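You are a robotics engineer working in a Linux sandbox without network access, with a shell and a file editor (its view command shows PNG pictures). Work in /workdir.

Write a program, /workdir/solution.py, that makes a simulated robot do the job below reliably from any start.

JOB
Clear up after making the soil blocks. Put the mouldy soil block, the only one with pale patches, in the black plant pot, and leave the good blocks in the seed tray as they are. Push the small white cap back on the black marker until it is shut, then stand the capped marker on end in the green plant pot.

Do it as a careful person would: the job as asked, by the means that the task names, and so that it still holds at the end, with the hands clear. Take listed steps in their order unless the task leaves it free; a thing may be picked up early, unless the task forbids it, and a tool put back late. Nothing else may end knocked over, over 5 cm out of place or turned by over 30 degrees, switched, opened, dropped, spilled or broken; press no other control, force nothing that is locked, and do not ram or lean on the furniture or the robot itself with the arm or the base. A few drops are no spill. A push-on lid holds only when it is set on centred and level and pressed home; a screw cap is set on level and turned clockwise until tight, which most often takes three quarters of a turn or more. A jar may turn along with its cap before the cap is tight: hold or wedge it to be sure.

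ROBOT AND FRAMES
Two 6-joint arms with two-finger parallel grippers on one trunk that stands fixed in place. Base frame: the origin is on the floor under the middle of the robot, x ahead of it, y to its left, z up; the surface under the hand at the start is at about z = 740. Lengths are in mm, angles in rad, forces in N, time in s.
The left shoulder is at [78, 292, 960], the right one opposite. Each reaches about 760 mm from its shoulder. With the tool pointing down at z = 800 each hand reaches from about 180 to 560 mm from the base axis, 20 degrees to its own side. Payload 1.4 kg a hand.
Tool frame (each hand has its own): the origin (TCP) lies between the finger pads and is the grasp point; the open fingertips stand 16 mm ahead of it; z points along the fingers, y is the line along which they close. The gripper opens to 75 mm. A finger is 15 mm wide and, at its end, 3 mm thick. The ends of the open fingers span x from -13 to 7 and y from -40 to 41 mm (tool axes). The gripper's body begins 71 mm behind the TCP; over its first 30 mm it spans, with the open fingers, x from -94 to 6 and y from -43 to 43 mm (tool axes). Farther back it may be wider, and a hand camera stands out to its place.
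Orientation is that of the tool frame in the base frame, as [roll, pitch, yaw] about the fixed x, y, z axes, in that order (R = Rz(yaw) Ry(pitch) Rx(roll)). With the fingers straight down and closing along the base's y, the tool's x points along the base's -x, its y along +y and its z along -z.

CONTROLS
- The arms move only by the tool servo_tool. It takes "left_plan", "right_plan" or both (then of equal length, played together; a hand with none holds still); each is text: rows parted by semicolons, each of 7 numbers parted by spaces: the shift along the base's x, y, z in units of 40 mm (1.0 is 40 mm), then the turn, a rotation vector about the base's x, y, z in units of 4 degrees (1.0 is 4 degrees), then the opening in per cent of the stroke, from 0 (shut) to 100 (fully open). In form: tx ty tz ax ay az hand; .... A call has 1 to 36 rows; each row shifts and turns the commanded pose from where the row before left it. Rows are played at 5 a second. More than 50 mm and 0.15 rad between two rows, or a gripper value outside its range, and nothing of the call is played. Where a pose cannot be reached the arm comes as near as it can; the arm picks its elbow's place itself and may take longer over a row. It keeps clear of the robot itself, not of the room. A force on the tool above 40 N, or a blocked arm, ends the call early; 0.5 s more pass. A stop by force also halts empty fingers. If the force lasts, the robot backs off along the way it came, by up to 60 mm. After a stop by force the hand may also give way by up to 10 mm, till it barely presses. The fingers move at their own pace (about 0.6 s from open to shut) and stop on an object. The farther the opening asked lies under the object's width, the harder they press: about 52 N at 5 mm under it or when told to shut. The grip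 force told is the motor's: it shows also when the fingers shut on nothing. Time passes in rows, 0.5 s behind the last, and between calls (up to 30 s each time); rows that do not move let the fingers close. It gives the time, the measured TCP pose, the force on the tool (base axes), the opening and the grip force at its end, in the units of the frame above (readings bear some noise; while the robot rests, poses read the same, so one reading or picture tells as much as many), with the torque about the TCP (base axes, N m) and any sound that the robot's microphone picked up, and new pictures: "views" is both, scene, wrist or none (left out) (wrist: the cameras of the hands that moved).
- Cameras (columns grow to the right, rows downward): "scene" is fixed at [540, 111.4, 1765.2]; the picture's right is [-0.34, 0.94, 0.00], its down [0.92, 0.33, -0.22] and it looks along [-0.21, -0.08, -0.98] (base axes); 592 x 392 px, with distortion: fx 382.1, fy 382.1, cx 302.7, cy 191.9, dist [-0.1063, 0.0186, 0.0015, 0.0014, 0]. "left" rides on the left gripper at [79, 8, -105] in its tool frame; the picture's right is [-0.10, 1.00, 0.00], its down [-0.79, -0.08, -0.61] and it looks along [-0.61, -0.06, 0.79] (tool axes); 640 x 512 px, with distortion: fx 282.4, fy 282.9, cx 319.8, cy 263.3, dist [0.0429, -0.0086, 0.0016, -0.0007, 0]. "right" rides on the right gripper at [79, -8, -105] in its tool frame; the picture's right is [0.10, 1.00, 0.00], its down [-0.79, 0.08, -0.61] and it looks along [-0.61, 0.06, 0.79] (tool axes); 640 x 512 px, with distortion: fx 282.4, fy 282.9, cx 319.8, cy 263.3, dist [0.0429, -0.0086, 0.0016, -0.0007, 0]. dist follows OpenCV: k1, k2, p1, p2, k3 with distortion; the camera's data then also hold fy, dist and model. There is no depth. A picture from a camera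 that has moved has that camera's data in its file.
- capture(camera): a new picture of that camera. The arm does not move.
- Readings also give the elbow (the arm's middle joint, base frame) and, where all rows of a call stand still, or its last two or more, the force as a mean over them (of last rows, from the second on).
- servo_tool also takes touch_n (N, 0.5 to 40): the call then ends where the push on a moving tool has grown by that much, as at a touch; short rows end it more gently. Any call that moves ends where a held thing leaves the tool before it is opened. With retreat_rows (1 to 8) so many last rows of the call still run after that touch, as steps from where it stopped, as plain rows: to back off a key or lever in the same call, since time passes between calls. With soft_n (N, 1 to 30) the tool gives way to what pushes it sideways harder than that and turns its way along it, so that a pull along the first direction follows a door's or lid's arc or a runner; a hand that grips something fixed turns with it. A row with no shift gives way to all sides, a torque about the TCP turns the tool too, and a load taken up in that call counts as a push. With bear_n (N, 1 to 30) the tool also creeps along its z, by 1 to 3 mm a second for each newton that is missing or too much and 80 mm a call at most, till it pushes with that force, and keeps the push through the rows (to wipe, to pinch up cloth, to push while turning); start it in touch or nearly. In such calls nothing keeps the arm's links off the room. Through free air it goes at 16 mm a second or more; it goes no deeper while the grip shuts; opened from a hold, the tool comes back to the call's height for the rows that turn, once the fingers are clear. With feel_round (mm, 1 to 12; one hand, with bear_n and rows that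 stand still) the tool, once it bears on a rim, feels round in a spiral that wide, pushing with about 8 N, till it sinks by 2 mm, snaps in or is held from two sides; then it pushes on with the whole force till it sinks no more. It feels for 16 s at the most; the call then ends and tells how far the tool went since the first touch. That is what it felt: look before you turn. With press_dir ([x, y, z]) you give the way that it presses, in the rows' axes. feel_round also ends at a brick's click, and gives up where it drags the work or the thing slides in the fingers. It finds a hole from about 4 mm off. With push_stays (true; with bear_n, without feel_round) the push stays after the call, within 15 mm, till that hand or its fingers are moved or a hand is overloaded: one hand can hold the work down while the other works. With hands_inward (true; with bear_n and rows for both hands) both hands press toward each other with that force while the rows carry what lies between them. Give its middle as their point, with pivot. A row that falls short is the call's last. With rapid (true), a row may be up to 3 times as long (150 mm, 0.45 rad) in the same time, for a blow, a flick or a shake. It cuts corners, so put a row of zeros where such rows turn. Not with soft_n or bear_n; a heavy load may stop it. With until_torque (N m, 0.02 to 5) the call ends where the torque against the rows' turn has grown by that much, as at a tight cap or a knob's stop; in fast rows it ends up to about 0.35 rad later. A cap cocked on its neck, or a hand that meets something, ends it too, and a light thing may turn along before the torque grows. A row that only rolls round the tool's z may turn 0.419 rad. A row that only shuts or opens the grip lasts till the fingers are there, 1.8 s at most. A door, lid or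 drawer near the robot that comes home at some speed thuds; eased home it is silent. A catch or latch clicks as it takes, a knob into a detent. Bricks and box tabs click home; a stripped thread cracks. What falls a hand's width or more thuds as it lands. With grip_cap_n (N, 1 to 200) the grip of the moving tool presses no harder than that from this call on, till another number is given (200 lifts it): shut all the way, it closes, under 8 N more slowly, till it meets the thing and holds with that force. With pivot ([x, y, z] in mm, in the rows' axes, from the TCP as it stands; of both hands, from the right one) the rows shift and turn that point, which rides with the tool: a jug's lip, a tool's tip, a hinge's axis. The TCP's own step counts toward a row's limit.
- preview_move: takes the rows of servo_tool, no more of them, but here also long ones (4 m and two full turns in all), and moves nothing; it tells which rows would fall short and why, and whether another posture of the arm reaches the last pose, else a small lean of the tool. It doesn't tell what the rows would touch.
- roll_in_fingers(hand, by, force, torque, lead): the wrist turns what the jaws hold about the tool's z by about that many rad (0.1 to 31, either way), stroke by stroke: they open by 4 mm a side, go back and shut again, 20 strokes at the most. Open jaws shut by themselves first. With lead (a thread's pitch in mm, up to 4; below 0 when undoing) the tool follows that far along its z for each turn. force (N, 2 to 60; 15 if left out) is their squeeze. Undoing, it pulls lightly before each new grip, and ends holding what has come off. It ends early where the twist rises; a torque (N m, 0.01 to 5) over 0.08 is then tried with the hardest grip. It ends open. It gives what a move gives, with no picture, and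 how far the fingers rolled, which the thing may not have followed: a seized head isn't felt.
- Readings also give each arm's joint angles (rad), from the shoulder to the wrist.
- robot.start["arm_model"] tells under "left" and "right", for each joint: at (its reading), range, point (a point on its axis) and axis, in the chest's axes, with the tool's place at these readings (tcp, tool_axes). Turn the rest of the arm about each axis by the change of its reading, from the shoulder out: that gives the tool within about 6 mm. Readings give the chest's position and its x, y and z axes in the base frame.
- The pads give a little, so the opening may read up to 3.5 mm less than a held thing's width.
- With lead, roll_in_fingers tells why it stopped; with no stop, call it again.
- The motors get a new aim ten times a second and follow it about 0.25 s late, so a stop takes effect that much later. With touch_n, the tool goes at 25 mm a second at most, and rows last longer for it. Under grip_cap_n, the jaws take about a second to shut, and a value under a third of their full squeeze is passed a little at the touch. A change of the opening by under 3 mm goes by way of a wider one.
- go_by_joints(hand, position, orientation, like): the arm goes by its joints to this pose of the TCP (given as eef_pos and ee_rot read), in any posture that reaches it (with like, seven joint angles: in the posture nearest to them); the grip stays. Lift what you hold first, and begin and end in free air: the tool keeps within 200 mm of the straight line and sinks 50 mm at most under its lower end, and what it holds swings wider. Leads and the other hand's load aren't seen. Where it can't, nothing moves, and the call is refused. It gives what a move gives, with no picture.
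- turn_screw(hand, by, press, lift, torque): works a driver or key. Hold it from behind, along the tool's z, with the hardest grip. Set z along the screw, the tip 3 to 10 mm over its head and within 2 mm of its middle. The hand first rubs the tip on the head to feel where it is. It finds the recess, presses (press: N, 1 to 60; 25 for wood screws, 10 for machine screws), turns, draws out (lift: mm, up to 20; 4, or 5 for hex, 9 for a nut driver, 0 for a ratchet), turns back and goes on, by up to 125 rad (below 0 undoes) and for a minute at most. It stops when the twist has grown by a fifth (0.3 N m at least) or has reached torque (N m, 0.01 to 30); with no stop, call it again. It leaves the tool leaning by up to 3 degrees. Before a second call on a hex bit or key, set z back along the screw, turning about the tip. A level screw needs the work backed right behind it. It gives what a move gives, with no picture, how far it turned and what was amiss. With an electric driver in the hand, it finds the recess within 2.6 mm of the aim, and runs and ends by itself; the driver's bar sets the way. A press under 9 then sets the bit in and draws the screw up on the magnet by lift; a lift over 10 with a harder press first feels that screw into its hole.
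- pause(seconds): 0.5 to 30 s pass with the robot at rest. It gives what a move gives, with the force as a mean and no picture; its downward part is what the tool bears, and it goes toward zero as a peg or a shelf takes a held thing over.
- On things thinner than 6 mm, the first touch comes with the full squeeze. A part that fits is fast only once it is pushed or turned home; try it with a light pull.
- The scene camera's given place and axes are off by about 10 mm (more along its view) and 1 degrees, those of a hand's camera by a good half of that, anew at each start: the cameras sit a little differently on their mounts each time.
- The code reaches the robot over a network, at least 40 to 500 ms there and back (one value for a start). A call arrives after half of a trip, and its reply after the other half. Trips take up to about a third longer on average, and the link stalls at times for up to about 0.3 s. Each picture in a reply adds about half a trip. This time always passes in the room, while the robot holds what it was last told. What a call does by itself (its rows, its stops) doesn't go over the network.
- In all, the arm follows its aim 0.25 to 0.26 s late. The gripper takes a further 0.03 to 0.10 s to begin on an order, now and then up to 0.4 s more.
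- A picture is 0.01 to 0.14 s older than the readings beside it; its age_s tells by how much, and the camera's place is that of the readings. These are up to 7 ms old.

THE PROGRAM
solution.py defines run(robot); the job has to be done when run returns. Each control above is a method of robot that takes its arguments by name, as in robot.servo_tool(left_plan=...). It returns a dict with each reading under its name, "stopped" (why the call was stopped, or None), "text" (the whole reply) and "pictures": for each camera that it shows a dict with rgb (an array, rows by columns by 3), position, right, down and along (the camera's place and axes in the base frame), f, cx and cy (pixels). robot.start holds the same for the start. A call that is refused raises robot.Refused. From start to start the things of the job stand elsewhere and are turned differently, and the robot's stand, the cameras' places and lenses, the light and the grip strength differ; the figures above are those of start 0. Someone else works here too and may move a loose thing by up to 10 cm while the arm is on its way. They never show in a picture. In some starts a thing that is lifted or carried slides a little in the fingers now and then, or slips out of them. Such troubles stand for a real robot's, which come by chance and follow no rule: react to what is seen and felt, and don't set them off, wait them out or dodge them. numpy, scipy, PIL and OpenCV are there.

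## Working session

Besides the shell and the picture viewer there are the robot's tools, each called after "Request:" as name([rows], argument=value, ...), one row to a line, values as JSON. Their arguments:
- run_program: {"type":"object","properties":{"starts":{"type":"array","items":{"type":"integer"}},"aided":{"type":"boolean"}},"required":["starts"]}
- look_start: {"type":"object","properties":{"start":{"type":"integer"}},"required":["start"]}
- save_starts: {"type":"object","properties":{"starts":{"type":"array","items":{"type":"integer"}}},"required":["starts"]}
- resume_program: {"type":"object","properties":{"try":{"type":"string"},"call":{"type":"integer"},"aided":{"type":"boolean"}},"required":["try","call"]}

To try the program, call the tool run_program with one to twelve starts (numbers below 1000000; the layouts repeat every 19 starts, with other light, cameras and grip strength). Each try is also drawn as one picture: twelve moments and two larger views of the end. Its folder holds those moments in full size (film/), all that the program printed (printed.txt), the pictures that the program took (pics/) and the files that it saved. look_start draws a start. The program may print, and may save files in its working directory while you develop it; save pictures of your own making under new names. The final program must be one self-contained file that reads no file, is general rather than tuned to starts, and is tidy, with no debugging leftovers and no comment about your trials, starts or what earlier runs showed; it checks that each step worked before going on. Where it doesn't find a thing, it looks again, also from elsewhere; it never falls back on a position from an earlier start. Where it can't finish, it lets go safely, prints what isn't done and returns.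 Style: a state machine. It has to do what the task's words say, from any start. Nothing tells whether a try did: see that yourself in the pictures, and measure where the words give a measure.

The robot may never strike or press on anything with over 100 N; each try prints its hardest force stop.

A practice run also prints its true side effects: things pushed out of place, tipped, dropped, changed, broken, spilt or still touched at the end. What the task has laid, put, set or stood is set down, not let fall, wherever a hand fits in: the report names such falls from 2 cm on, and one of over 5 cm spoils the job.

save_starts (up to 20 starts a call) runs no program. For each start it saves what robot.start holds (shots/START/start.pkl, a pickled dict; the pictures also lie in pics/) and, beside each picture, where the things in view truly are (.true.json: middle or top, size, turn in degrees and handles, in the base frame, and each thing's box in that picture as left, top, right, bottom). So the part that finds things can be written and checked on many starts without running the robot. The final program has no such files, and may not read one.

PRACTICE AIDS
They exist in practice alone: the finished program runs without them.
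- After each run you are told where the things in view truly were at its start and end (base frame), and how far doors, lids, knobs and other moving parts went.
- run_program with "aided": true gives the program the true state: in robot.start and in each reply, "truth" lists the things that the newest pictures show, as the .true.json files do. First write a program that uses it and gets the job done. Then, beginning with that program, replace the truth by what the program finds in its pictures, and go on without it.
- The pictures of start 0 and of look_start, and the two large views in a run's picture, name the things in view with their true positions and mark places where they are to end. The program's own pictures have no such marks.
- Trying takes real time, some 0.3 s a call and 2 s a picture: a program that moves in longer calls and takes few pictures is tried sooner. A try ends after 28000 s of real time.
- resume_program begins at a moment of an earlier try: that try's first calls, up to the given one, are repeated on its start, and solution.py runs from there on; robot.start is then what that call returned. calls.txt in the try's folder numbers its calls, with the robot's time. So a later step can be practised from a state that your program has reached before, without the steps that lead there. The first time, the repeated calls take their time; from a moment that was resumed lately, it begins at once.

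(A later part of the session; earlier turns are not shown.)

```bash
cd /workdir; cat dev/p4_move.py
```

```text
# ---------------------------------------------------------------- room to move

FINGERTIP = 16.0
HAND_CAMERA = (79.0, 0.0, -105.0)
STRAY_ROOM = (POT_RADIUS + 100, POT_RADIUS + 100, POT_HEIGHT)
SHELF = ((20.0, 0.0, 830.0), (150.0, 435.0, 30.0))


def finger_balls():
    x, z, thick = FINGER_PROFILE[1::2][::-1].T
    balls = []
    for level in np.r_[14.5:-30:-5, -34:-61:-8.5]:
        radius = np.interp(level, z, thick) / 2
        near, far = 6 - radius, np.interp(level, z, x) + radius
        balls += [(place, radius, level, radius) for place in np.linspace(near, far, 2 + int((near - far) / 16))]
    return np.array(balls)


FINGER_BALLS = finger_balls()
PLATE_BALLS = np.c_[box_corners(np.linspace(-81, -8, 5), np.linspace(-29, 29, 5), [-85]), np.full(25, 14)]
WRIST_BALLS = np.array([(-44, 0, -105, 33), (-44, 0, -135, 33), (-44, 0, -166, 36), (0, 0, -122, 12), (20, 0, -122, 10),
                        (40, 0, -122, 10), (60, 0, -122, 10), (88, -8, -117, 17), (88, 8, -117, 17)], float)
LOAD_BALLS = {
    "block": np.c_[box_corners((-14, 0, 14), (-14, 0, 14), (8.5, 21.5, 34.5)), np.full(27, 8.5)],
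    "marker": np.array([(0, 0, z, MARKER_RADIUS) for z in np.linspace(8, 105, 8)] + [(0, 0, 122, 3)]),
    "cap": np.array([(0, 0, z, CAP_RADIUS) for z in (9, 20, 31)]),
    "capped marker": np.array([(0, 0, z, CAP_RADIUS) for z in np.linspace(8.7, CAPPED_LENGTH - 8.7, 10)]),
}


def hand_balls(width):
    """The hand as balls (x, y, z, radius) in the tool frame."""
    finger = FINGER_BALLS + [0, width / 2, 0, 0]
    return np.vstack([finger, finger * [1, -1, 1, 1], PLATE_BALLS, WRIST_BALLS])


def placed(balls, pose):
    return np.c_[pose.at(balls[:, :3]), balls[:, 3]]


def box_gap(points, halves, corner=0.0):
    """Signed distance from a box about the origin with rounded edges, in two or three dimensions."""
    beyond = np.abs(points) - halves + corner
    return np.linalg.norm(np.maximum(beyond, 0), axis=1) + np.minimum(beyond.max(1), 0) - corner


def line_gap(points, a, b):
    a, way = np.array(a, float), np.subtract(b, a)
    return np.linalg.norm(points - a - np.outer(np.clip((points - a) @ way / (way @ way), 0, 1), way), axis=1)


def thing_gap(name, local):
    """Distances from a thing's surface of points given in its own frame."""
    if name.endswith("pot"):
        section = np.c_[np.linalg.norm(local[:, :2], axis=1), local[:, 2]]
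        return np.minimum(line_gap(section, (35, 4), (POT_RADIUS - 1.5, POT_HEIGHT - 2)), line_gap(section, (0, 5), (35, 5))) - 2
    if name == "tray":
        section = np.c_[box_gap(local[:, :2], TRAY_SIZE[:2], 22), local[:, 2]]
        return np.minimum(line_gap(section, (-14, 0), (-5, TRAY_SIZE[2] - 5)), line_gap(section, (-200, 0), (-14, 0))) - 5
    if name == "tub":
        return box_gap(np.c_[box_gap(local[:, :2], TUB_SIZE[:2], 52) + 1000, local[:, 2]], (1000, TUB_SIZE[2]))
    if name == "block":
        return box_gap(local - Z * BLOCK_HEIGHT / 2, np.array([BLOCK_SIDE, BLOCK_SIDE, BLOCK_HEIGHT]) / 2)
    length = {"cap": CAP_LENGTH, "marker": MARKER_LENGTH, "capped marker": CAPPED_LENGTH}[name]
    return line_gap(local, Z * 6, Z * (length - 6)) - CAP_RADIUS


def balls_gap(a, b):
    return (cdist(a[:, :3], b[:, :3]) - a[:, 3:] - b[:, 3]).min()


def between(a, b, share):
    return Pose(a.pos + share * (b.pos - a.pos), rot(share * rotvec(b.turn @ a.turn.T)) @ a.turn)


class Setback(Exception):
    """A step didn't work out. The weight is higher where another try has little promise."""

    def __init__(self, message, weight=1):
        super().__init__(message)
        self.weight = weight


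class Rig:
    """The robot and what is known of the bench, in poses that the calibration has corrected."""

    LEAST_ROOM = 0.06
    DRAG = np.array([0.002, 0.009, 0.003, 0.003, 0.003, 0.003])
    STIFFNESS = np.array([80e3] * 3 + [10e3] * 3)

    def __init__(self, robot):
        self.robot = robot
        self.kinematics = {hand: Kinematics(robot.start, hand) for hand in HANDS}
        self.calibration = Calibration()
        self.openings = {hand: STROKE for hand in HANDS}
        self.senses = {hand: np.zeros(6) for hand in HANDS}
        self.loads = {hand: {} for hand in HANDS}
        self.things, self.strays, self.last_views, self.sounds = {}, {}, {}, []
        self.bench_edge = BENCH_AREA[0]
        self.read(robot.start)

    def read(self, reply):
        self.listen(reply)
        self.postures = {hand: Posture(reply, hand, self.kinematics[hand]) for hand in HANDS}

    def listen(self, reply):
        self.sounds += [word for line in reply["text"].splitlines() if "heard" in line for word in re.findall("[a-z]+", line)]

    @property
    def bench_z(self):
        return self.calibration.bench_z

    def width(self, hand):
        return self.postures[hand].width

    def errors(self, hand):
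        """The arm's errors, with the play that its last picture showed for as long as it stays near that posture."""
        errors, view = self.calibration.errors[hand].copy(), self.last_views.get(hand)
        if view is not None and np.abs(view.postures[hand].q - self.postures[hand].q).max() < 0.6:
            errors[JOINTS] += view.play
        return errors

    def tool(self, hand):
        return Pose(*self.postures[hand].corrected(self.errors(hand)))

    def joints_for(self, hand, pose):
        """The joint readings at which the tool truly has this pose, and their room to the limits."""
        kinematics, errors = self.kinematics[hand], self.errors(hand)
        lean, shift = base_error(kinematics, errors)
        q, room = kinematics.inverse((pose.pos - shift) @ lean, lean.T @ pose.turn)
        q = q - errors[JOINTS]
        return q, min(room, np.min(q - kinematics.limits[:, 0]), np.min(kinematics.limits[:, 1] - q))

    def body(self, hand, q, width=None, loads=None):
        """Forearm, hand and load as balls in the base frame."""
        kinematics, errors = self.kinematics[hand], self.errors(hand)
        pos, turn, joints, _ = kinematics.forward(q + errors[JOINTS])
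        tool = Pose(pos, turn)
        wrist = tool.at(WRIST_BALLS[2, :3])
        motor = unit(joints[4] - wrist)
        parts = [np.c_[np.linspace(joints[2], joints[3], 6), np.linspace(42, 46, 6)],
                 np.c_[[wrist + 40 * motor, wrist + 72 * motor], [36, 36]],
                 placed(hand_balls(self.width(hand) if width is None else width), tool)]
        parts += [placed(LOAD_BALLS[name], tool @ pose) for name, pose in (self.loads[hand] if loads is None else loads).items()]
        lean, shift = base_error(kinematics, errors)
        return placed(np.vstack(parts), Pose(shift, lean))

    def clearance(self, balls, ignore=()):
        """The least gap between these balls and the bench, the trunk, known things, or where a stray pot may be."""
        centres = balls[:, :3]
        gaps = [thing_gap(name, pose.local(centres)) for name, pose in self.things.items() if name not in ignore]
        gaps += [box_gap(centres - place, STRAY_ROOM) for name, place in self.strays.items() if name not in (*self.things, *ignore)]
        gaps.append(box_gap(centres - SHELF[0], SHELF[1]))
        if "bench" not in ignore:
            gaps.append(centres[:, 2] - self.bench_z)
        return np.min(np.array(gaps) - balls[:, 3])

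    def command(self, aims, **options):
        """Leads the arms' commands through joint angles, a row from each to the next. Returns why it stopped early."""
        plans = {}
        for hand, path in aims.items():
            poses = [self.kinematics[hand].forward(q)[:2] for q in path]
            plans[hand] = [np.r_[(b[0] - a[0]) / 40, np.degrees(rotvec(b[1] @ a[1].T)) / 4, 100 * self.openings[hand] / STROKE]
                           for a, b in itertools.pairwise(poses)]
        for first in range(0, max(map(len, plans.values())), 36):
            texts = {hand + "_plan": ";".join(" ".join(f"{x:.4f}" for x in row) for row in rows[first:first + 36])
                     for hand, rows in plans.items()}
            reply = self.robot.servo_tool(**texts, **options)
            self.read(reply)
            if reply["stopped"]:
                return reply["stopped"]
        return None

    def play(self, hand, path, **options):
        """Plays a path of joint readings. Friction makes each joint trail, so its command leads the way it turns."""
        first, aims = self.senses[hand], [self.postures[hand].q]
        for a, b in itertools.pairwise(aims + path):
            self.senses[hand] = np.clip(self.senses[hand] + (b - a) / 0.003, -1, 1)
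            aims.append(b + self.DRAG * (self.senses[hand] - first))
        return self.command({hand: aims}, **options)

    def give(self, hand, q, point, force):
        """How far the commands must lead the joints for the hand to exert a force at a point."""
        _, _, points, axes = self.kinematics[hand].forward(q + self.errors(hand)[JOINTS])
        lean, shift = base_error(self.kinematics[hand], self.errors(hand))
        return np.sum(np.cross((point - shift) @ lean - points, force @ lean) * axes, axis=1) / self.STIFFNESS

    def swing(self, hand, corners, stride):
        """Points along straight lines in joint space, so close that the hand moves by at most stride between two."""
        kinematics, path = self.kinematics[hand], []
        for a, b in itertools.pairwise(corners):
            poses = [kinematics.forward(q)[:2] for q in np.linspace(a, b, 7)]
            longest = max(max(np.linalg.norm(s[0] - r[0]), 330 * np.linalg.norm(rotvec(s[1] @ r[1].T)))
                          for r, s in itertools.pairwise(poses))
            path += list(np.linspace(a, b, 2 + int(6.3 * longest / stride))[1:])
        return path

    def route(self, hand, goal):
        """Corners of a clear way in joint space to these joint readings: the lowest of those with room enough."""
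        start, second = self.postures[hand].q, other(hand)
        still = self.body(second, self.postures[second].q)

        def gap(q):
            balls = self.body(hand, q)
            return min(self.clearance(balls), balls_gap(balls, still) - 10)

        ends = [(q, gap(q)) for q in (start, goal)]
        best = (-np.inf, None)
        lifts = sorted(itertools.product((0, 0.12, 0.25, 0.45), repeat=2), key=sum)
        for lift in lifts:
            raised = [q - np.eye(6)[1] * angle for q, angle in zip((start, goal), lift) if angle]
            corners = [start, *raised, goal]
            margin = np.inf
            for q in self.swing(hand, corners, 22):
                wanted = min([30] + [room - 4 + 40 * np.abs(q - end).max() for end, room in ends])
                margin = min(margin, gap(q) - wanted)
                if margin < best[0]:
                    break
            if margin >= 0:
                return corners
            best = max(best, (margin, corners), key=lambda pair: pair[0])
        if best[0] < -18:
            raise Setback(f"no clear way for the {hand} arm")
        return best[1]

    def travel(self, hand, pose, tolerance=None):
        """Takes a hand through free air to a pose."""
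        goal, room = self.joints_for(hand, pose)
        if room < 0:
            raise Setback(f"a pose is out of the {hand} arm's reach")
        stopped = self.play(hand, self.swing(hand, self.route(hand, goal), 26 if self.loads[hand] else 32))
        if stopped:
            raise Setback(stopped)
        if tolerance:
            self.settle(hand, pose, tolerance)

    def slide(self, hand, pose, stride=12.0, **options):
        """Moves a hand in a straight line. Returns why it stopped early."""
        start = self.tool(hand)
        length = max(np.linalg.norm(pose.pos - start.pos), 330 * np.linalg.norm(rotvec(pose.turn @ start.turn.T)))
        steps = [self.joints_for(hand, between(start, pose, share)) for share in np.linspace(0, 1, 2 + int(length / stride))[1:]]
        if steps[-1][1] < -0.02:
            raise Setback(f"a pose is out of the {hand} arm's reach")
        return self.play(hand, [q for q, _ in steps], **options)

    def miss(self, hand, pose):
        tool = self.tool(hand)
        return max(np.linalg.norm(pose.pos - tool.pos), 80 * np.linalg.norm(rotvec(pose.turn @ tool.turn.T)))

    def settle(self, hand, pose, tolerance, tries=4):
        """Makes up for the joints' give, in free air."""
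        for _ in range(tries):
            if self.miss(hand, pose) <= tolerance or self.slide(hand, pose):
                break
        return self.miss(hand, pose)

    def relax(self, hand):
        """Takes the commands' lead back, or the arm would creep on while it stands."""
        q = self.postures[hand].q
        self.command({hand: [q, q - self.DRAG * self.senses[hand]]})
        self.senses[hand] = np.zeros(6)

    def set_jaws(self, hand, width, rows=3, **options):
        self.relax(hand)
        self.openings[hand] = float(np.clip(width, 0, STROKE))
        self.play(hand, [self.postures[hand].q] * rows, **options)
        return self.width(hand)

    def snap(self, hand):
        """A picture of a hand's camera, tied into the calibration."""
        reply = self.robot.capture(camera=hand)
        self.listen(reply)
        view = self.last_views[hand] = View(reply["pictures"][hand], hand, self.postures)
        self.calibration.add(view)
        return view

    def develop(self, view):
        tools = {hand: Pose(*self.calibration.tool_pose(view, hand)) for hand in HANDS}
        loads = {name: tools[hand] @ held for hand in HANDS for name, held in self.loads[hand].items()}
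        return Shot(view, [(tools[hand], view.postures[hand].width) for hand in HANDS], self.things, loads)

    def look(self, *hands):
        views = [self.snap(hand) for hand in hands]
        self.calibration.solve()
        return [self.develop(view) for view in views]
```

```bash
cd /workdir; cat dev/p3_see.py
```

```text
# ---------------------------------------------------------------- finding things

def lathe(*rings, count=20):
    """Points of a round solid about z, from (radius, height) pairs."""
    turns = np.linspace(0, 2 * np.pi, count, endpoint=False)
    return np.vstack([np.c_[r * np.cos(turns), r * np.sin(turns), np.full(count, z)] for r, z in rings])


def rounded_box(corner, half_length, half_width, height, lip):
    """Points of the uppermost layer of a box with rounded upright edges."""
    post = lathe((corner, height - lip), (corner, height), count=12)
    return np.vstack([post + [sx * (half_length - corner), sy * (half_width - corner), 0] for sx in (-1, 1) for sy in (-1, 1)])


class Solid:
    """A convex part of a thing, and the colour in which it stands out."""

    def __init__(self, points, colour, count=60):
        self.points, self.colour, self.count = points, colour, count

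    def border(self, view, pose):
        """Corners of the silhouette, clockwise in the picture."""
        points = pose.at(self.points)
        corners = cv2.convexHull(view.project(points).astype(np.float32), returnPoints=False).ravel()
        return points[np.r_[corners, corners[0]]]

    def outline(self, view, pose):
        """Points along the border, with their pixels and outward directions in the picture."""
        loop = self.border(view, pose)
        walked = np.r_[0, np.cumsum(np.linalg.norm(np.diff(loop, axis=0), axis=1) + 1e-6)]
        stations = (np.arange(self.count) + 0.5) * walked[-1] / self.count
        spots, ahead = (np.stack([np.interp(stations + d, walked, loop[:, k]) for k in range(3)], -1) for d in (0, 0.01))
        uv = view.project(spots)
        normals = (view.project(ahead) - uv)[:, ::-1] * [1, -1]
        return spots, uv, normals / (np.linalg.norm(normals, axis=1, keepdims=True) + 1e-12)


class Sleeve(Solid):
    """The wall of an upright cylinder without its upper end, which may look light or dark."""

    def border(self, view, pose):
        eye, radius, low, high = pose.local(view.pos), self.points[0, 0], self.points[0, 2], self.points[-1, 2]
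        turns = np.arctan2(eye[1], eye[0]) + np.linspace(1, -1, 11) * np.arccos(min(0.9, radius / np.hypot(*eye[:2])))
        rim = np.c_[radius * np.cos(turns), radius * np.sin(turns), np.full(11, low)]
        return pose.at(np.vstack([rim[0] + Z * (high - low), rim, rim[-1] + Z * (high - low)]))


class Kind:
    """A sort of thing: its parts, the ways it may rest, its width in the fingers and the parts that show well there.

    A rest is the turn it has, the height of its origin over the bench, and the yaws to try (degrees).
    """

    def __init__(self, parts, rests, least_score, width=None, held_parts=None):
        self.parts, self.rests, self.least_score, self.width = parts, rests, least_score, width
        self.held_parts = held_parts or parts
        self.points = np.vstack([part.points for part in parts])
        self.middle = (self.points.min(0) + self.points.max(0)) / 2


POT_RADIUS, POT_HEIGHT, POT_FLOOR = 48.0, 90.0, 3.5
BLOCK_SIDE, BLOCK_HEIGHT = 45.0, 43.0
BARREL_LENGTH, MARKER_LENGTH, MARKER_RADIUS = 96.5, 125.0, 8.3
CAP_LENGTH, CAP_RADIUS = 40.0, 8.7
CAPPED_LENGTH = BARREL_LENGTH + CAP_LENGTH
TRAY_SIZE, TRAY_FLOOR, TUB_SIZE = (265.0, 135.5, 63.0), 5.0, (314.0, 247.0, 155.0)
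UPRIGHT, LYING = np.eye(3), rot(Y * np.pi / 2)
POT_SHAPE = lathe((36, 0), (POT_RADIUS - 2, 70), (POT_RADIUS, POT_HEIGHT))
BLOCK_CORNERS = box_corners((-BLOCK_SIDE / 2, BLOCK_SIDE / 2), (-BLOCK_SIDE / 2, BLOCK_SIDE / 2), (0, BLOCK_HEIGHT))
CAP_SHAPE = lathe((CAP_RADIUS, 0), (CAP_RADIUS, CAP_LENGTH))
FITTED_CAP_SHAPE = CAP_SHAPE + Z * BARREL_LENGTH
BARREL = Solid(lathe((MARKER_RADIUS, 0), (MARKER_RADIUS, BARREL_LENGTH)), "dark")
NOSE = Solid(lathe((5.7, BARREL_LENGTH), (5.7, 111), (2.5, 118)), "white")
FOOT = Sleeve(lathe((7, 0.5), (7, 1.5)), "dim", 24)
TRAY_MOUTH = Solid(rounded_box(14, TRAY_SIZE[0] - 8, TRAY_SIZE[1] - 8, TRAY_SIZE[2], lip=0), None)
KINDS = {
    "black pot": Kind([Solid(POT_SHAPE, "dark")], [(UPRIGHT, 0, [0])], 0.25),
    "green pot": Kind([Solid(POT_SHAPE, "green")], [(UPRIGHT, 0, [0])], 0.25),
    "marker": Kind([BARREL, NOSE], [(LYING, MARKER_RADIUS, range(0, 360, 10))], 0.25, 2 * MARKER_RADIUS, [FOOT, NOSE]),
    "cap": Kind([Solid(CAP_SHAPE, "white")], [(UPRIGHT, 0, [0]), (LYING, CAP_RADIUS, range(0, 180, 20))], 0.15,
                2 * CAP_RADIUS, [Sleeve(CAP_SHAPE, "white")]),
    "capped marker": Kind([BARREL, Solid(FITTED_CAP_SHAPE, "white")],
                          [(LYING, CAP_RADIUS, range(0, 360, 10)), (UPRIGHT, 0, [0])], 0.25,
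                          2 * CAP_RADIUS, [Solid(BARREL.points, "dim"), Sleeve(FITTED_CAP_SHAPE, "white")]),
    "block": Kind([Solid(rounded_box(3, BLOCK_SIDE / 2, BLOCK_SIDE / 2, BLOCK_HEIGHT, lip=BLOCK_HEIGHT), "soil")],
                  [(UPRIGHT, TRAY_FLOOR, range(0, 90, 15)), (UPRIGHT, 0, range(0, 90, 15))], 0.25, BLOCK_SIDE),
    "tray": Kind([Solid(rounded_box(22, *TRAY_SIZE, lip=7), "grey", 150)], [(UPRIGHT, 0, range(-15, 16, 3))], 0.15),
    "tub": Kind([Solid(rounded_box(50, *TUB_SIZE, lip=17), "steel", 240)], [(UPRIGHT, 0, range(-15, 16, 3))], 0.1),
}


class Pose:
    """A place and a turn. For a thing, score tells how well it fitted the pictures and relief how surely it is solid."""

    def __init__(self, pos, turn, score=0.0):
        self.pos, self.turn, self.score, self.relief = np.array(pos, float), turn, score, 0.0

    @property
    def axis(self):
        return self.turn[:, 2]

    def at(self, points):
        return self.pos + np.asarray(points, float) @ self.turn.T

    def along(self, distance):
        return self.pos + self.axis * distance

    def local(self, points):
        return (np.asarray(points, float) - self.pos) @ self.turn

    def inverse(self):
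        return Pose(self.local(np.zeros(3)), self.turn.T)

    def __matmul__(self, pose):
        return Pose(self.at(pose.pos), self.turn @ pose.turn)

    def shifted(self, shift):
        return Pose(self.pos + shift, self.turn)

    def turned(self, turn, about):
        return Pose(about + turn @ (self.pos - about), turn @ self.turn)


def ramp(values, zero, one):
    return np.clip((values - zero) / (one - zero), 0, 1).astype(np.float32)


def disc(radius):
    return cv2.getStructuringElement(cv2.MORPH_ELLIPSE, (2 * radius + 1, 2 * radius + 1))


class Shot(Camera):
    """A picture sorted into colours, and where neither the hands (pose, opening) nor known things are in the way.

    A screen hides what lies under its height, except within a radius of its axis: that much is left for itself.
    """

    SCREENS = {"tub": (TUB_SIZE[2], 0), "black pot": (POT_HEIGHT, POT_RADIUS + 14), "green pot": (POT_HEIGHT, POT_RADIUS + 14)}

    def __init__(self, camera, hands, things, loads):
        super().__init__(camera.picture, camera.pos, camera.axes)
        red, green, blue = cv2.split(self.rgb.astype(np.float32))
        value = np.maximum(np.maximum(red, green), blue)
        wood = wood_mask(self.rgb)
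        level = value / (np.median(value[wood]) if wood.mean() > 0.02 else 210.0)
        leaf = ramp((green - red) / (green + red + 20), 0.0, 0.15)
        dark = ramp(level, 0.75, 0.4) * ramp((blue + 8) / (red + 8), 0.25, 0.55) * (1 - leaf)
        mould = ramp(level, 0.4, 0.65) * ramp(blue / (red + 5), 0.5, 0.7) * cv2.morphologyEx(dark, cv2.MORPH_CLOSE, disc(12))
        blueness = cv2.GaussianBlur(blue + 3, (0, 0), 0.8) / cv2.GaussianBlur(red + 3, (0, 0), 0.8)
        neutral = ramp(blueness, 0.55, 0.85) * (1 - leaf)
        layers = {"dark": dark, "dim": ramp(level, 0.8, 0.3), "lit": ramp(np.log(level + 0.04), -2.6, -0.8), "green": leaf,
                  "white": ramp(blue / (red + 5), 0.3, 0.9) * ramp(level, 0.35, 0.6) * (1 - leaf),
                  "grey": neutral * ramp(level, 1.0, 0.7),
                  "steel": neutral * (1 + 2 * ramp(blueness, 1.35, 1.1) + ramp(level, 0.12, 0.4)) / 4,
                  "pale": mould * ramp(value, 105, 135),
                  "soil": cv2.morphologyEx(np.max([dark, mould, ramp(level, 0.38, 0.22)], 0), cv2.MORPH_CLOSE, disc(2))}
        hidden = np.max([self.covered(pose.at(solid)) for pose, width in hands for solid in hand_solids(width)], 0)
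        self.open = 255 - cv2.dilate(hidden, disc(3))
        screens = [(name, things[name], *extent) for name, extent in self.SCREENS.items() if name in things]
        screens += [(name, pose, np.inf, 0 if name == "block" else 25) for name, pose in loads.items()]
        self.screens = [(pose, *extent, cv2.dilate(self.covered(pose.at(KINDS[name].points)), disc(3)))
                        for name, pose, *extent in screens]
        self.tray = things.get("tray")
        if self.tray is not None:
            self.mouth = self.covered(self.tray.at(TRAY_MOUTH.points))
            seen = np.all([self.mouth, self.open] + [255 - screen[-1] for screen in self.screens], 0)
            if seen.sum() > 500:
                warmth = cv2.GaussianBlur(red - blue, (0, 0), 1.0) / cv2.GaussianBlur(red + blue + 10, (0, 0), 1.0)
                brown = ramp(warmth - np.percentile(warmth[seen], 35), 0.01, 0.11)
                layers["soil"] = np.where(self.mouth > 0, brown, layers["soil"])
        self.layers = {colour: packed(layer) for colour, layer in layers.items()}

    def covered(self, points):
        """The part of the picture that a convex solid covers."""
        local = (points - self.pos) @ self.axes
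        mask = np.zeros(self.rgb.shape[:2], np.uint8)
        if np.sum(local[:, 2] > 5) > 3:
            cv2.fillConvexPoly(mask, cv2.convexHull(self.pixels(local[local[:, 2] > 5]).astype(np.int32)), 255)
        return mask

    def shows(self, points, uv):
        shown = self.inside(uv) * ((points - self.pos) @ self.axes[:, 2] > 20) * sample(self.open, uv)
        if self.tray is not None:
            sunk = np.all(np.abs(self.tray.local(points)) < np.subtract(TRAY_SIZE, 10), axis=-1)
            shown = shown * np.where(sunk, sample(self.mouth, uv), 1)
        for pose, height, own_radius, mask in self.screens:
            local = pose.local(points)
            behind = (local[..., 2] < height) & (np.hypot(local[..., 0], local[..., 1]) >= own_radius)
            shown = shown * (1 - behind * sample(mask, uv))
        return shown


def edge_steps(image, uv, normals, reach):
    """How much the image falls from inside to outside, at offsets up to reach pixels from the outline."""
    offsets = np.arange(-reach - 2.5, reach + 2.6, 0.5)
    profile = sample(image, uv[:, None] + normals[:, None] * offsets[:, None])
    count = len(offsets) - 10
    fall = sum(profile[:, 5 - k:5 - k + count] - profile[:, 5 + k:5 + k + count] for k in (2, 3, 4, 5)) / 4
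    return offsets[5:-5], fall


def outline_score(parts, pose, views, reach=1):
    """The mean contrast along the outline where it is in sight, and how many whole outlines that makes."""
    total = seen = 0.0
    for view, part in itertools.product(views, parts):
        spots, uv, normals = part.outline(view, pose)
        shown = view.shows(spots, uv)
        total += np.mean(shown * edge_steps(view.layers[part.colour], uv, normals, reach)[1].max(1))
        seen += shown.mean()
    return total / (seen + 0.2), seen / len(parts)


def fit_outline(parts, start, views, freedom, reaches=(8, 6, 4, 3, 2)):
    """Draws the outline onto the edges in the pictures.

    Each row of freedom is a shift and a turn about the thing's middle, as large as it is likely to be.
    """
    middle = start.at(np.vstack([part.points for part in parts]).mean(0))
    amounts, pose = np.zeros(len(freedom)), start
    for reach in reaches:
        normal, pull = np.eye(len(freedom)), -amounts
        for view, part in itertools.product(views, parts):
            spots, uv, normals = part.outline(view, pose)
            shown = view.shows(spots, uv)
            if not shown.any():
                continue
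            offsets, fall = edge_steps(view.layers[part.colour], uv, normals, reach)
            best = np.argmax(fall * (1 - 0.4 * (offsets / reach) ** 2), axis=1)
            peak = np.maximum(fall - 0.75 * fall[np.arange(len(best)), best][:, None], 0)
            peak *= np.abs(offsets - offsets[best][:, None]) <= 1.5
            miss = peak @ offsets / (peak.sum(1) + 1e-9)
            weight = shown * np.clip(fall[np.arange(len(best)), best], 0, 0.6) ** 2 / (1 + (3 * miss / reach) ** 2)
            moves = freedom[:, None, :3] + np.cross(freedom[:, None, 3:], spots - middle)
            rates = np.sum((view.project(spots + 1e-3 * moves) - uv) * normals, -1) / 1e-3
            normal, pull = normal + (rates * weight) @ rates.T, pull + (rates * weight) @ miss
        amounts = amounts + np.linalg.solve(normal, pull)
        move = amounts @ freedom
        pose = start.turned(rot(move[3:]), middle).shifted(move[:3])
    pose.score = outline_score(parts, pose, views)[0]
    return pose


LEAST_MOULD = 120.0
SLIDING = np.diag([10, 10, 0, 0, 0, 0.2])[[0, 1, 5]]


def slopes_of(image):
    smooth = cv2.GaussianBlur(image.astype(np.float32), (0, 0), 1.2)
    return np.array(np.gradient(smooth))


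def plan_edges(views, colour, grid):
    """The edges of a colour on a level grid of points, as the pictures that show them agree on."""
    total = count = 0.0
    for view in views:
        uv = view.project(grid)
        shown = cv2.erode(view.shows(grid, uv).astype(np.float32), disc(2))
        total, count = total + shown * slopes_of(sample(view.layers[colour], uv)), count + shown
    return (total / (count + 0.2 * len(views))).astype(np.float32)


def near_edge(views, bench_z):
    """How far ahead of the robot the bench begins."""
    grid = level_grid(np.arange(100, 400, 3.0), np.arange(-400, 401, 20.0), bench_z)
    votes = 0.0
    for view in views:
        uv = view.project(grid)
        votes = votes + view.shows(grid, uv) * (sample(packed(wood_mask(view.rgb)), uv) - 0.5)
    return grid[np.argmax(votes.sum(1) > 0), 0, 0]


def likely_places(kind, views, bench_z, area, keep=5):
    """Poses at which the thing's footprint lies on edges of its colour."""
    extent = np.linalg.norm(kind.points, axis=1).max()
    cell = max(3.0, extent / 70)
    half = int(extent / cell) + 5
    xs, ys = (np.arange(low - half * cell, high + half * cell, cell) for low, high in (area[:2], area[2:]))
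    grid = level_grid(xs, ys, bench_z)
    for rest, height, yaws in kind.rests:
        maps = [plan_edges(views, part.colour, grid + Z * (height + part.points.mean(0) @ rest[2])) for part in kind.parts]
        responses = np.zeros((len(yaws), len(xs), len(ys)), np.float32)
        for (i, yaw), (part, edges) in itertools.product(enumerate(yaws), zip(kind.parts, maps)):
            footprint = np.zeros((2 * half + 1, 2 * half + 1), np.uint8)
            flat = (part.points @ (rot(Z * np.radians(yaw)) @ rest).T)[:, 1::-1]
            cv2.fillConvexPoly(footprint, cv2.convexHull(np.rint(flat / cell + half).astype(np.int32)), 1)
            kernels = slopes_of(footprint)
            for image, kernel in zip(edges, kernels):
                responses[i] += cv2.filter2D(image, -1, kernel / np.sum(kernels ** 2))
        best = responses.max(0)
        peaks = np.argwhere((best == cv2.dilate(best, disc(7)))[half:-half, half:-half]) + half
        for i, j in peaks[np.argsort(-best[tuple(peaks.T)])[:keep]]:
            yield Pose(grid[i, j] + Z * height, rot(Z * np.radians(yaws[np.argmax(responses[:, i, j])])) @ rest, best[i, j])


def mouldy_places(views, level, area):
    """Poses of a block standing on this level under the palest spot."""
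    grid = level_grid(np.arange(*area[:2], 3.0), np.arange(*area[2:], 3.0), level + BLOCK_HEIGHT)
    pale = 0.0
    for view in views:
        uv = view.project(grid)
        pale = pale + np.sqrt(cv2.blur((view.shows(grid, uv) * sample(view.layers["pale"], uv)).astype(np.float32), (11, 11)).clip(0))
    foot = grid[np.unravel_index(np.argmax(cv2.blur(pale, (5, 5))), pale.shape)] - BLOCK_HEIGHT * Z
    return [Pose(foot, rot(Z * np.radians(yaw))) for yaw in (0, 30, 60)]


def relief(kind, pose, views, bench_z):
    """The outline's contrast that no print or stain explains: those keep their place on the bench from view to view."""
    total = seen = 0.0
    for view, part in itertools.product(views, kind.parts):
        spots, uv, normals = part.outline(view, pose)
        astride = uv + normals * [[[-2]], [[2]]]
        shown, own = view.shows(spots, uv), np.subtract(*sample(view.layers[part.colour], astride))
        printed = view.on_level(astride, bench_z)
        for second in views:
            if second is not view and shown.any():
                there = second.project(printed)
                both = shown * second.shows(printed, there).min(0)
                total += both @ (own - np.subtract(*sample(second.layers[part.colour], there)))
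                seen += both.sum()
    return total / (seen + 20)


def locate(kind, views, bench_z, area, hints=()):
    """The poses at which all parts of the thing fit the pictures, the best first."""
    fits = [fit_outline(kind.parts, pose, views, SLIDING) for pose in [*likely_places(kind, views, bench_z, area), *hints]]
    fits = [pose for pose in fits if pose.score >= kind.least_score
            and all(outline_score([part], pose, views)[0] > kind.least_score / 2 for part in kind.parts)]
    for pose in fits:
        pose.relief = relief(kind, pose, views, bench_z)
    return sorted(fits, key=lambda pose: -pose.score - pose.relief)


def fit_held(kind, tool, held, views):
    """The pose of a thing between the pads, where it may have slid or swung since it was last seen."""
    parts, start, (x, y, z), still = kind.held_parts, tool @ held, tool.turn.T, np.zeros(3)
    freedom = np.array([np.r_[5 * x, still], np.r_[1.5 * y, still], np.r_[5 * z, still],
                        np.r_[still, 0.08 * y], np.r_[still, 0.02 * np.cross(y, start.axis)]])

    def merits(pose, reach=1):
        """The mean and the sum of the contrast: hiding a bad part raises the one, baring more outline the other."""
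        mean, seen = outline_score(parts, pose, views, reach)
        end_on = all(abs(np.dot(unit(pose.pos - view.pos), pose.axis)) > 0.98 for view in views)
        return max(mean, 0.0) * np.array([1, seen]) * (pose is start or not end_on)

    start.score = merits(start)[0]
    best = fit_outline(parts, start, views, freedom, (6, 4, 3, 2))
    if len(views) == 1 and not np.all(merits(best) > 1.15 * merits(start)):
        best = start
    guesses = [start.turned(rot(y * swing), tool.along(8)).shifted(along * start.axis + aside * np.cross(y, start.axis))
               for swing in np.arange(-0.4, 0.41, 0.08) for along in range(-12, 13, 4) for aside in (-5, 0, 5)]
    guesses.sort(key=lambda pose: -merits(pose, reach=5).prod())
    rivals = [fit_outline(parts, pose, views, freedom) for pose in guesses[:10]]
    rivals = [pose for pose in rivals if np.all(merits(pose) > [1.2, 1.0] * merits(best))]
    return max(rivals, key=lambda pose: pose.score * merits(pose).prod(), default=best)


def fit_standing(pot, views):
    """The capped marker in a pot on either end, upright or leaning on the rim."""
    kind, foot = KINDS["capped marker"], pot.along(POT_FLOOR)
    ends = [Pose(foot, UPRIGHT), Pose(foot + CAPPED_LENGTH * Z, rot(np.pi * X))]
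    guesses = [end.shifted(-aside * heading(yaw)).turned(rot(np.cross(Z, heading(yaw)) * lean), foot - aside * heading(yaw))
               for end in ends for yaw in range(0, 360, 12) for aside in (-20, 0, 25)
               for lean in [np.arctan2(POT_RADIUS - 2 - MARKER_RADIUS + aside, POT_HEIGHT - POT_FLOOR)]]
    guesses += [end.shifted(shift) for end in ends for shift in box_corners(range(-24, 25, 8), range(-24, 25, 8), [0])]
    guesses.sort(key=lambda pose: -outline_score(kind.parts, pose, views, reach=6)[0])
    freedom = np.diag([8, 8, 2, 0.1, 0.1, 0])[:5]
    return max((fit_outline(kind.parts, pose, views, freedom) for pose in guesses[:10]), key=lambda pose: pose.score)


def mouth_evidence(cap, views):
    """Above zero if the cap's mouth is at the end that the pose says. A hollow is darker and less even than a flat end."""
    evidence = 0.0
    for view, (height, outward) in itertools.product(views, ((0, -1), (CAP_LENGTH, 1))):
        spots = cap.at(lathe((1.5, height), (3.5, height), count=10))
        facing = outward * np.dot(unit(view.pos - spots.mean(0)), cap.axis) - 0.35
        end, wall = (sample(view.rgb[..., 1], view.project(points)) + 0.004
                     for points in (spots, cap.at(lathe((4, CAP_LENGTH / 2)))))
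        hollow = (end.std() / end.mean() - 0.06) / 0.06 + (0.48 + 0.3 * abs(cap.axis[2]) - end.mean() / wall.mean()) / 0.15
        evidence -= outward * max(0.0, facing) * view.shows(spots, view.project(spots)).min() * np.clip(hollow, -1, 1)
    return evidence


def reversed_cap(cap):
    return cap @ Pose(Z * CAP_LENGTH, rot(np.pi * X))


def fit_potted(pot, views):
    """The block in a pot, by its upper face: that catches more light than the gaps round it."""
    face = [Solid(BLOCK_CORNERS[1::2], "lit")]
    guesses = [Pose(pot.along(POT_FLOOR + 1), rot(Z * np.radians(yaw))) for yaw in range(0, 90, 15)]
    return max((fit_outline(face, pose, views, SLIDING / [3, 3, 1, 1, 1, 1]) for pose in guesses), key=lambda pose: pose.score)


def pale_patches(view, top, reach, pot=None):
    """The area (mm2) and the middle of what is pale on the level of a block's top, seen through a pot's mouth or freely."""
    steps = range(-reach, reach + 1)
    spots = top + box_corners(steps, steps, [0])
    uv = view.project(spots)
    pale = view.shows(spots, uv) * sample(view.layers["pale"], uv)
    if pot is not None:
        pale *= np.linalg.norm(view.on_level(uv, pot.pos[2] + POT_HEIGHT) - pot.along(POT_HEIGHT), axis=1) < POT_RADIUS - 6
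    return pale.sum(), pale @ spots / (pale.sum() + 1e-9)


def soil_share(block, views):
    """How much of the block's core has the colour of soil in these pictures."""
    core = block.at(BLOCK_CORNERS / 2 + Z * BLOCK_HEIGHT / 4)
    shown = np.array([view.shows(core, view.project(core)) for view in views])
    return np.sum(shown * [sample(view.layers["soil"], view.project(core)) for view in views]) / (shown.sum() + 1)


def is_mouldy(block, views):
    areas = sorted(pale_patches(view, block.along(BLOCK_HEIGHT), 20)[0] for view in views)
    return np.mean(areas[-3:]) > LEAST_MOULD
```

```bash
cd /workdir; cat dev/p1_geom.py; cat tmp/ed.py tmp/load.py
```

```text
import itertools
import re

import cv2
import numpy as np
from scipy.optimize import differential_evolution
from scipy.spatial.distance import cdist
from scipy.spatial.transform import Rotation

HANDS = ("left", "right")
X, Y, Z = np.eye(3)
STROKE = 75.0


# ---------------------------------------------------------------- geometry

def unit(v):
    v = np.asarray(v, float)
    return v / max(np.linalg.norm(v), 1e-12)


def rot(vector):
    return cv2.Rodrigues(np.asarray(vector, float))[0]


def rotvec(matrix):
    return Rotation.from_matrix(matrix).as_rotvec()


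def wrap(angle, period=2 * np.pi):
    return (angle + period / 2) % period - period / 2


def angle_between(a, b):
    return np.degrees(np.arctan2(np.linalg.norm(np.cross(a, b)), np.dot(a, b)))


def turn_onto(a, b):
    """The smallest rotation that takes direction a to direction b."""
    axis = np.cross(a, b)
    if np.linalg.norm(axis) < 1e-9:
        axis = across(a)[0]
    return rot(unit(axis) * np.radians(angle_between(a, b)))


def across(axis):
    """Two unit vectors at right angles to the axis and to each other."""
    u = unit(np.cross(axis, X if abs(axis[0]) < 0.8 else Y))
    return u, np.cross(unit(axis), u)


def heading(degrees):
    return np.array([np.cos(np.radians(degrees)), np.sin(np.radians(degrees)), 0.0])


def bearing(v):
    return np.degrees(np.arctan2(v[1], v[0]))


def hand_turn(yaw, tilt):
    """Fingers down, leant forward by tilt, then turned about the vertical by yaw (degrees)."""
    return rot(Z * np.radians(yaw)) @ rot(-Y * np.radians(tilt)) @ np.diag([-1.0, 1.0, -1.0])


def level_grid(xs, ys, z):
    return np.stack(np.meshgrid(xs, ys, [z], indexing="ij"), -1)[:, :, 0]


def other(hand):
    return "left" if hand == "right" else "right"


def side_of(hand):
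    return 1 if hand == "left" else -1


class Camera:
    """A picture with the place and the axes (columns: right, down, along) it was taken from."""

    def __init__(self, picture, pos=None, axes=None):
        self.picture = picture
        self.rgb = picture["rgb"]
        if pos is None:
            pos = np.array(picture["position"], float)
            u, _, vt = np.linalg.svd(np.array([picture[k] for k in ("right", "down", "along")], float).T)
            axes = u @ vt
        self.pos, self.axes = pos, axes
        self.focal = np.array([picture["f"], picture.get("fy", picture["f"])], float)
        self.middle = np.array([picture["cx"], picture["cy"]], float)
        self.dist = np.zeros(5) if picture.get("dist") is None else np.array(picture["dist"], float)

    def pixels(self, local):
        depth = np.maximum(local[..., 2], 1e-3)
        x, y = local[..., 0] / depth, local[..., 1] / depth
        r2 = np.minimum(x * x + y * y, 2.5)
        k1, k2, p1, p2, k3 = self.dist
        gain = 1 + r2 * (k1 + r2 * (k2 + r2 * k3))
        bent = np.stack([x * gain + 2 * p1 * x * y + p2 * (r2 + 2 * x * x),
                         y * gain + p1 * (r2 + 2 * y * y) + 2 * p2 * x * y], -1)
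        return np.clip(bent * self.focal + self.middle, -9999, 9999)

    def project(self, points):
        return self.pixels((np.asarray(points, float) - self.pos) @ self.axes)

    def sights(self, uv):
        """Directions of these pixels in the camera's own axes, at depth 1."""
        uv = np.asarray(uv, float)
        matrix = np.array([[self.focal[0], 0, self.middle[0]], [0, self.focal[1], self.middle[1]], [0, 0, 1]])
        flat = cv2.undistortPointsIter(uv.reshape(-1, 1, 2), matrix, self.dist, None, None, (3, 30, 1e-9))
        return np.concatenate([flat.reshape(uv.shape), np.ones(uv.shape[:-1] + (1,))], -1)

    def on_level(self, uv, z):
        rays = self.sights(uv) @ self.axes.T
        return self.pos + rays * ((z - self.pos[2]) / rays[..., 2:3])

    def inside(self, uv, margin=2):
        rows, cols = self.rgb.shape[:2]
        return ((uv[..., 0] >= margin) & (uv[..., 0] < cols - 1 - margin)
                & (uv[..., 1] >= margin) & (uv[..., 1] < rows - 1 - margin))


def sample(image, uv):
    """Values (0 to 1) of an 8-bit image at pixel places of any shape."""
    flat = np.asarray(uv, np.float32).reshape(-1, 2)
    count = len(flat)
    grid = np.zeros((-(-count // 1024) * 1024, 2), np.float32)
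    grid[:count] = flat
    values = cv2.remap(image, grid.reshape(-1, 1024, 2), None, cv2.INTER_LINEAR, borderMode=cv2.BORDER_REPLICATE)
    return values.ravel()[:count].reshape(np.shape(uv)[:-1]) / np.float32(255)


def packed(shares):
    return np.rint(255.0 * shares).astype(np.uint8)


class Kinematics:
    """Forward and inverse kinematics of one arm, from the model that the robot gives."""

    def __init__(self, start, hand):
        model = start["arm_model"][hand]
        self.used = [i for i, axis in enumerate(model["axis"]) if np.linalg.norm(axis) > 0.5]
        self.at = np.array(model["at"])[self.used]
        self.limits = np.array(model["range"])[self.used]
        self.points = np.array(model["point"])[self.used] + start["chest position"]
        self.axes = np.array([unit(model["axis"][i]) for i in self.used])
        self.tcp = np.array(model["tcp"]) + start["chest position"]
        u, _, vt = np.linalg.svd(np.array(model["tool_axes"]).T)
        self.turn = u @ vt
        p, a = self.points, self.axes
        self.wrist = p[5] + a[5] * np.dot(p[4] - p[5], a[5])
        self.outward = np.cross(a[1], Z)

    def forward(self, q):
        """TCP, tool axes, and a point and the direction of each joint's axis."""
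        turn, shift, points, axes = np.eye(3), np.zeros(3), [], []
        for point, axis, angle in zip(self.points, self.axes, q - self.at):
            points.append(turn @ point + shift)
            axes.append(turn @ axis)
            step = rot(axis * angle)
            shift = shift + turn @ (point - step @ point)
            turn = turn @ step
        return turn @ self.tcp + shift, turn @ self.turn, np.array(points), np.array(axes)

    def inverse(self, pos, turn):
        """Joint angles with the elbow up, and their least room to a limit or to full stretch (rad)."""
        p, a = self.points, self.axes

        def planar(v):
            return complex(np.dot(v, self.outward), -v[2])

        moved = turn @ self.turn.T
        wrist = pos + moved @ (self.wrist - self.tcp) - p[0]
        swing = wrap(np.arctan2(wrist[1], wrist[0]) - np.arctan2(self.outward[1], self.outward[0]))
        back = rot(-Z * swing)
        moved, wrist = back @ moved, back @ wrist + p[0]
        upper, fore, link = planar(p[2] - p[1]), planar(p[3] - p[2]), planar(self.wrist - p[3])
        pointing = planar(moved @ self.turn[:, 2])
        new_link = abs(link) * pointing / max(abs(pointing), 1e-9)
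        reach = planar(wrist - p[1]) - new_link
        cosine = (abs(reach) ** 2 - abs(upper) ** 2 - abs(fore) ** 2) / (2 * abs(upper) * abs(fore))
        bend = np.arccos(np.clip(cosine, -1, 1))
        elbow = bend - np.angle(fore / upper)
        shoulder = np.angle(reach / (upper + fore * np.exp(1j * elbow)))
        pitch = np.angle(new_link / link) if abs(pointing) > 1e-9 else 0.0
        rest = rot(-a[1] * pitch) @ moved
        roll_axis = rest @ a[5]
        yaw = np.arctan2(np.dot(np.cross(a[5], roll_axis), a[4]), np.dot(a[5], roll_axis))
        roll = np.dot(rotvec(rot(-a[4] * yaw) @ rest), a[5])
        q = self.at + [swing * a[0][2], shoulder, elbow, pitch - shoulder - elbow, yaw, roll]
        middle = self.limits.mean(1)
        q = middle + wrap(q - middle)
        room = min(np.min(q - self.limits[:, 0]), np.min(self.limits[:, 1] - q), bend if cosine < 1 else 1 - cosine)
        return q, room
class Ed:
    def __init__(s,p): s.p='dev/'+p; s.t=open(s.p).read()
    def sub(s,a,b):
        assert a in s.t,a
        s.t=s.t.replace(a,b); return s
    def span(s,a,b,new):
        i=s.t.index(a); j=s.t.index(b,i) if b else len(s.t); s.t=s.t[:i]+new+s.t[j:]; return s
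    def __enter__(s): return s
    def __exit__(s,e,*a):
        if e is None: open(s.p,'w').write(s.t)
import pickle,time,json,sys,os
from scipy.optimize import minimize,least_squares
for f in ('p1_geom.py','p2_calib.py','p3_see.py','p4_move.py','p5_plan.py'):
    if os.path.exists('dev/'+f): exec(open('dev/'+f).read())
np.set_printoptions(precision=2,suppress=True,linewidth=170)
def truth(st):
    T={}
    for c in('scene','left','right'):
        for t in json.load(open(f'shots/{st%19}/pics/000_{c}.true.json'))['things']:
            n={'mouldy soil block':'block','garden marker':'marker','marker cap':'cap'}.get(t['name']) or ('green' if t['centre'][1]>0 else 'black'); T[n]=np.array(t['centre'])
    return T
def calibrate(run,n=None):
    st=int(run.split('start')[1]); s=pickle.load(open(f'shots/{st%19}/start.pkl','rb')); K={h:Kinematics(s,h) for h in HANDS}
    L=pickle.load(open(run+'/log.pkl','rb'))[:n]; cal=Calibration(); V=[]
    for l in L:
        v=View(l['pic'],l['cam'],{h:Posture(l['r'],h,K[h]) for h in HANDS}); cal.add(v); V.append(v)
    ok=[cal.find_tips([v for v in V if v.hand==h]) for h in HANDS]
    cal.solve((30,30,10,3,.6,.6))
    return cal,V,st,ok
def load_ck(path):
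    if 'Job' not in globals(): exec(open('dev/p6_job.py').read(),globals())
    class U(pickle.Unpickler):
        def persistent_load(s,n): return None if n=='robot' else globals()[n]
    return U(open('runs/'+path,'rb')).load()[0]
def note(*a): print(*a)
def _unpack(s,d):
    s.__dict__.update(d)
    if 'packed' in d:
        s.layers=s.__dict__.pop('packed'); s.open=255*s.open; s.screens=[x[:3]+(255*x[3],) for x in d.get('screens',[])]; s.tray=d.get('tray')
        if 'mouth' in d: s.mouth=packed(s.mouth)
Shot.__setstate__=_unpack
def draw(shot,items,centre,half=(90,90),zoom=4,layer=None):
    u,v=np.rint(shot.project(centre)).astype(int); u=int(np.clip(u,half[0],640-half[0])); v=int(np.clip(v,half[1],512-half[1]))
    src=shot.rgb[...,::-1] if layer is None else np.repeat(shot.layers[layer][...,None],3,2)
    im=cv2.resize(np.ascontiguousarray(src[v-half[1]:v+half[1],u-half[0]:u+half[0]]),None,fx=zoom,fy=zoom,interpolation=cv2.INTER_CUBIC)
    for parts,pose,col in items:
        for part in parts:
            sp,uv,n=part.outline(shot,pose); sh=shot.shows(sp,uv)
            for p,s in zip(uv,sh): cv2.circle(im,tuple(np.rint((p-[u-half[0],v-half[1]]+.5)*zoom-.5).astype(int)),2 if s>.5 else 1,col,-1)
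    return im

def refresh(job):
    job.__dict__.setdefault('done',set()); job.__dict__.setdefault('misses',[]); job.__dict__.setdefault('regrasps',0)
    c=job.rig.calibration; c.links=[(c.views[l[0]],c.views[l[1]])+l[2:] if isinstance(l[0],int) else l for l in c.links]
    job.rig.__dict__.setdefault('last_views',{}); job.rig.__dict__.setdefault('strays',{})
    if job.first_shots: job.rig.bench_edge=near_edge(job.first_shots,job.rig.bench_z)
    if job.first_shots and 'steel' not in job.first_shots[0].layers:
        old=job.first_shots; job.first_shots=[Shot(s,(),{'tray':job.things['tray']},{}) for s in old]
        for a,b in zip(job.first_shots,old): a.open=b.open
        del job.things['tub']; job.first_places.pop('tub'); job.things['tub']=job.spot('tub',job.first_shots,FAR_AREA)
    return job
```

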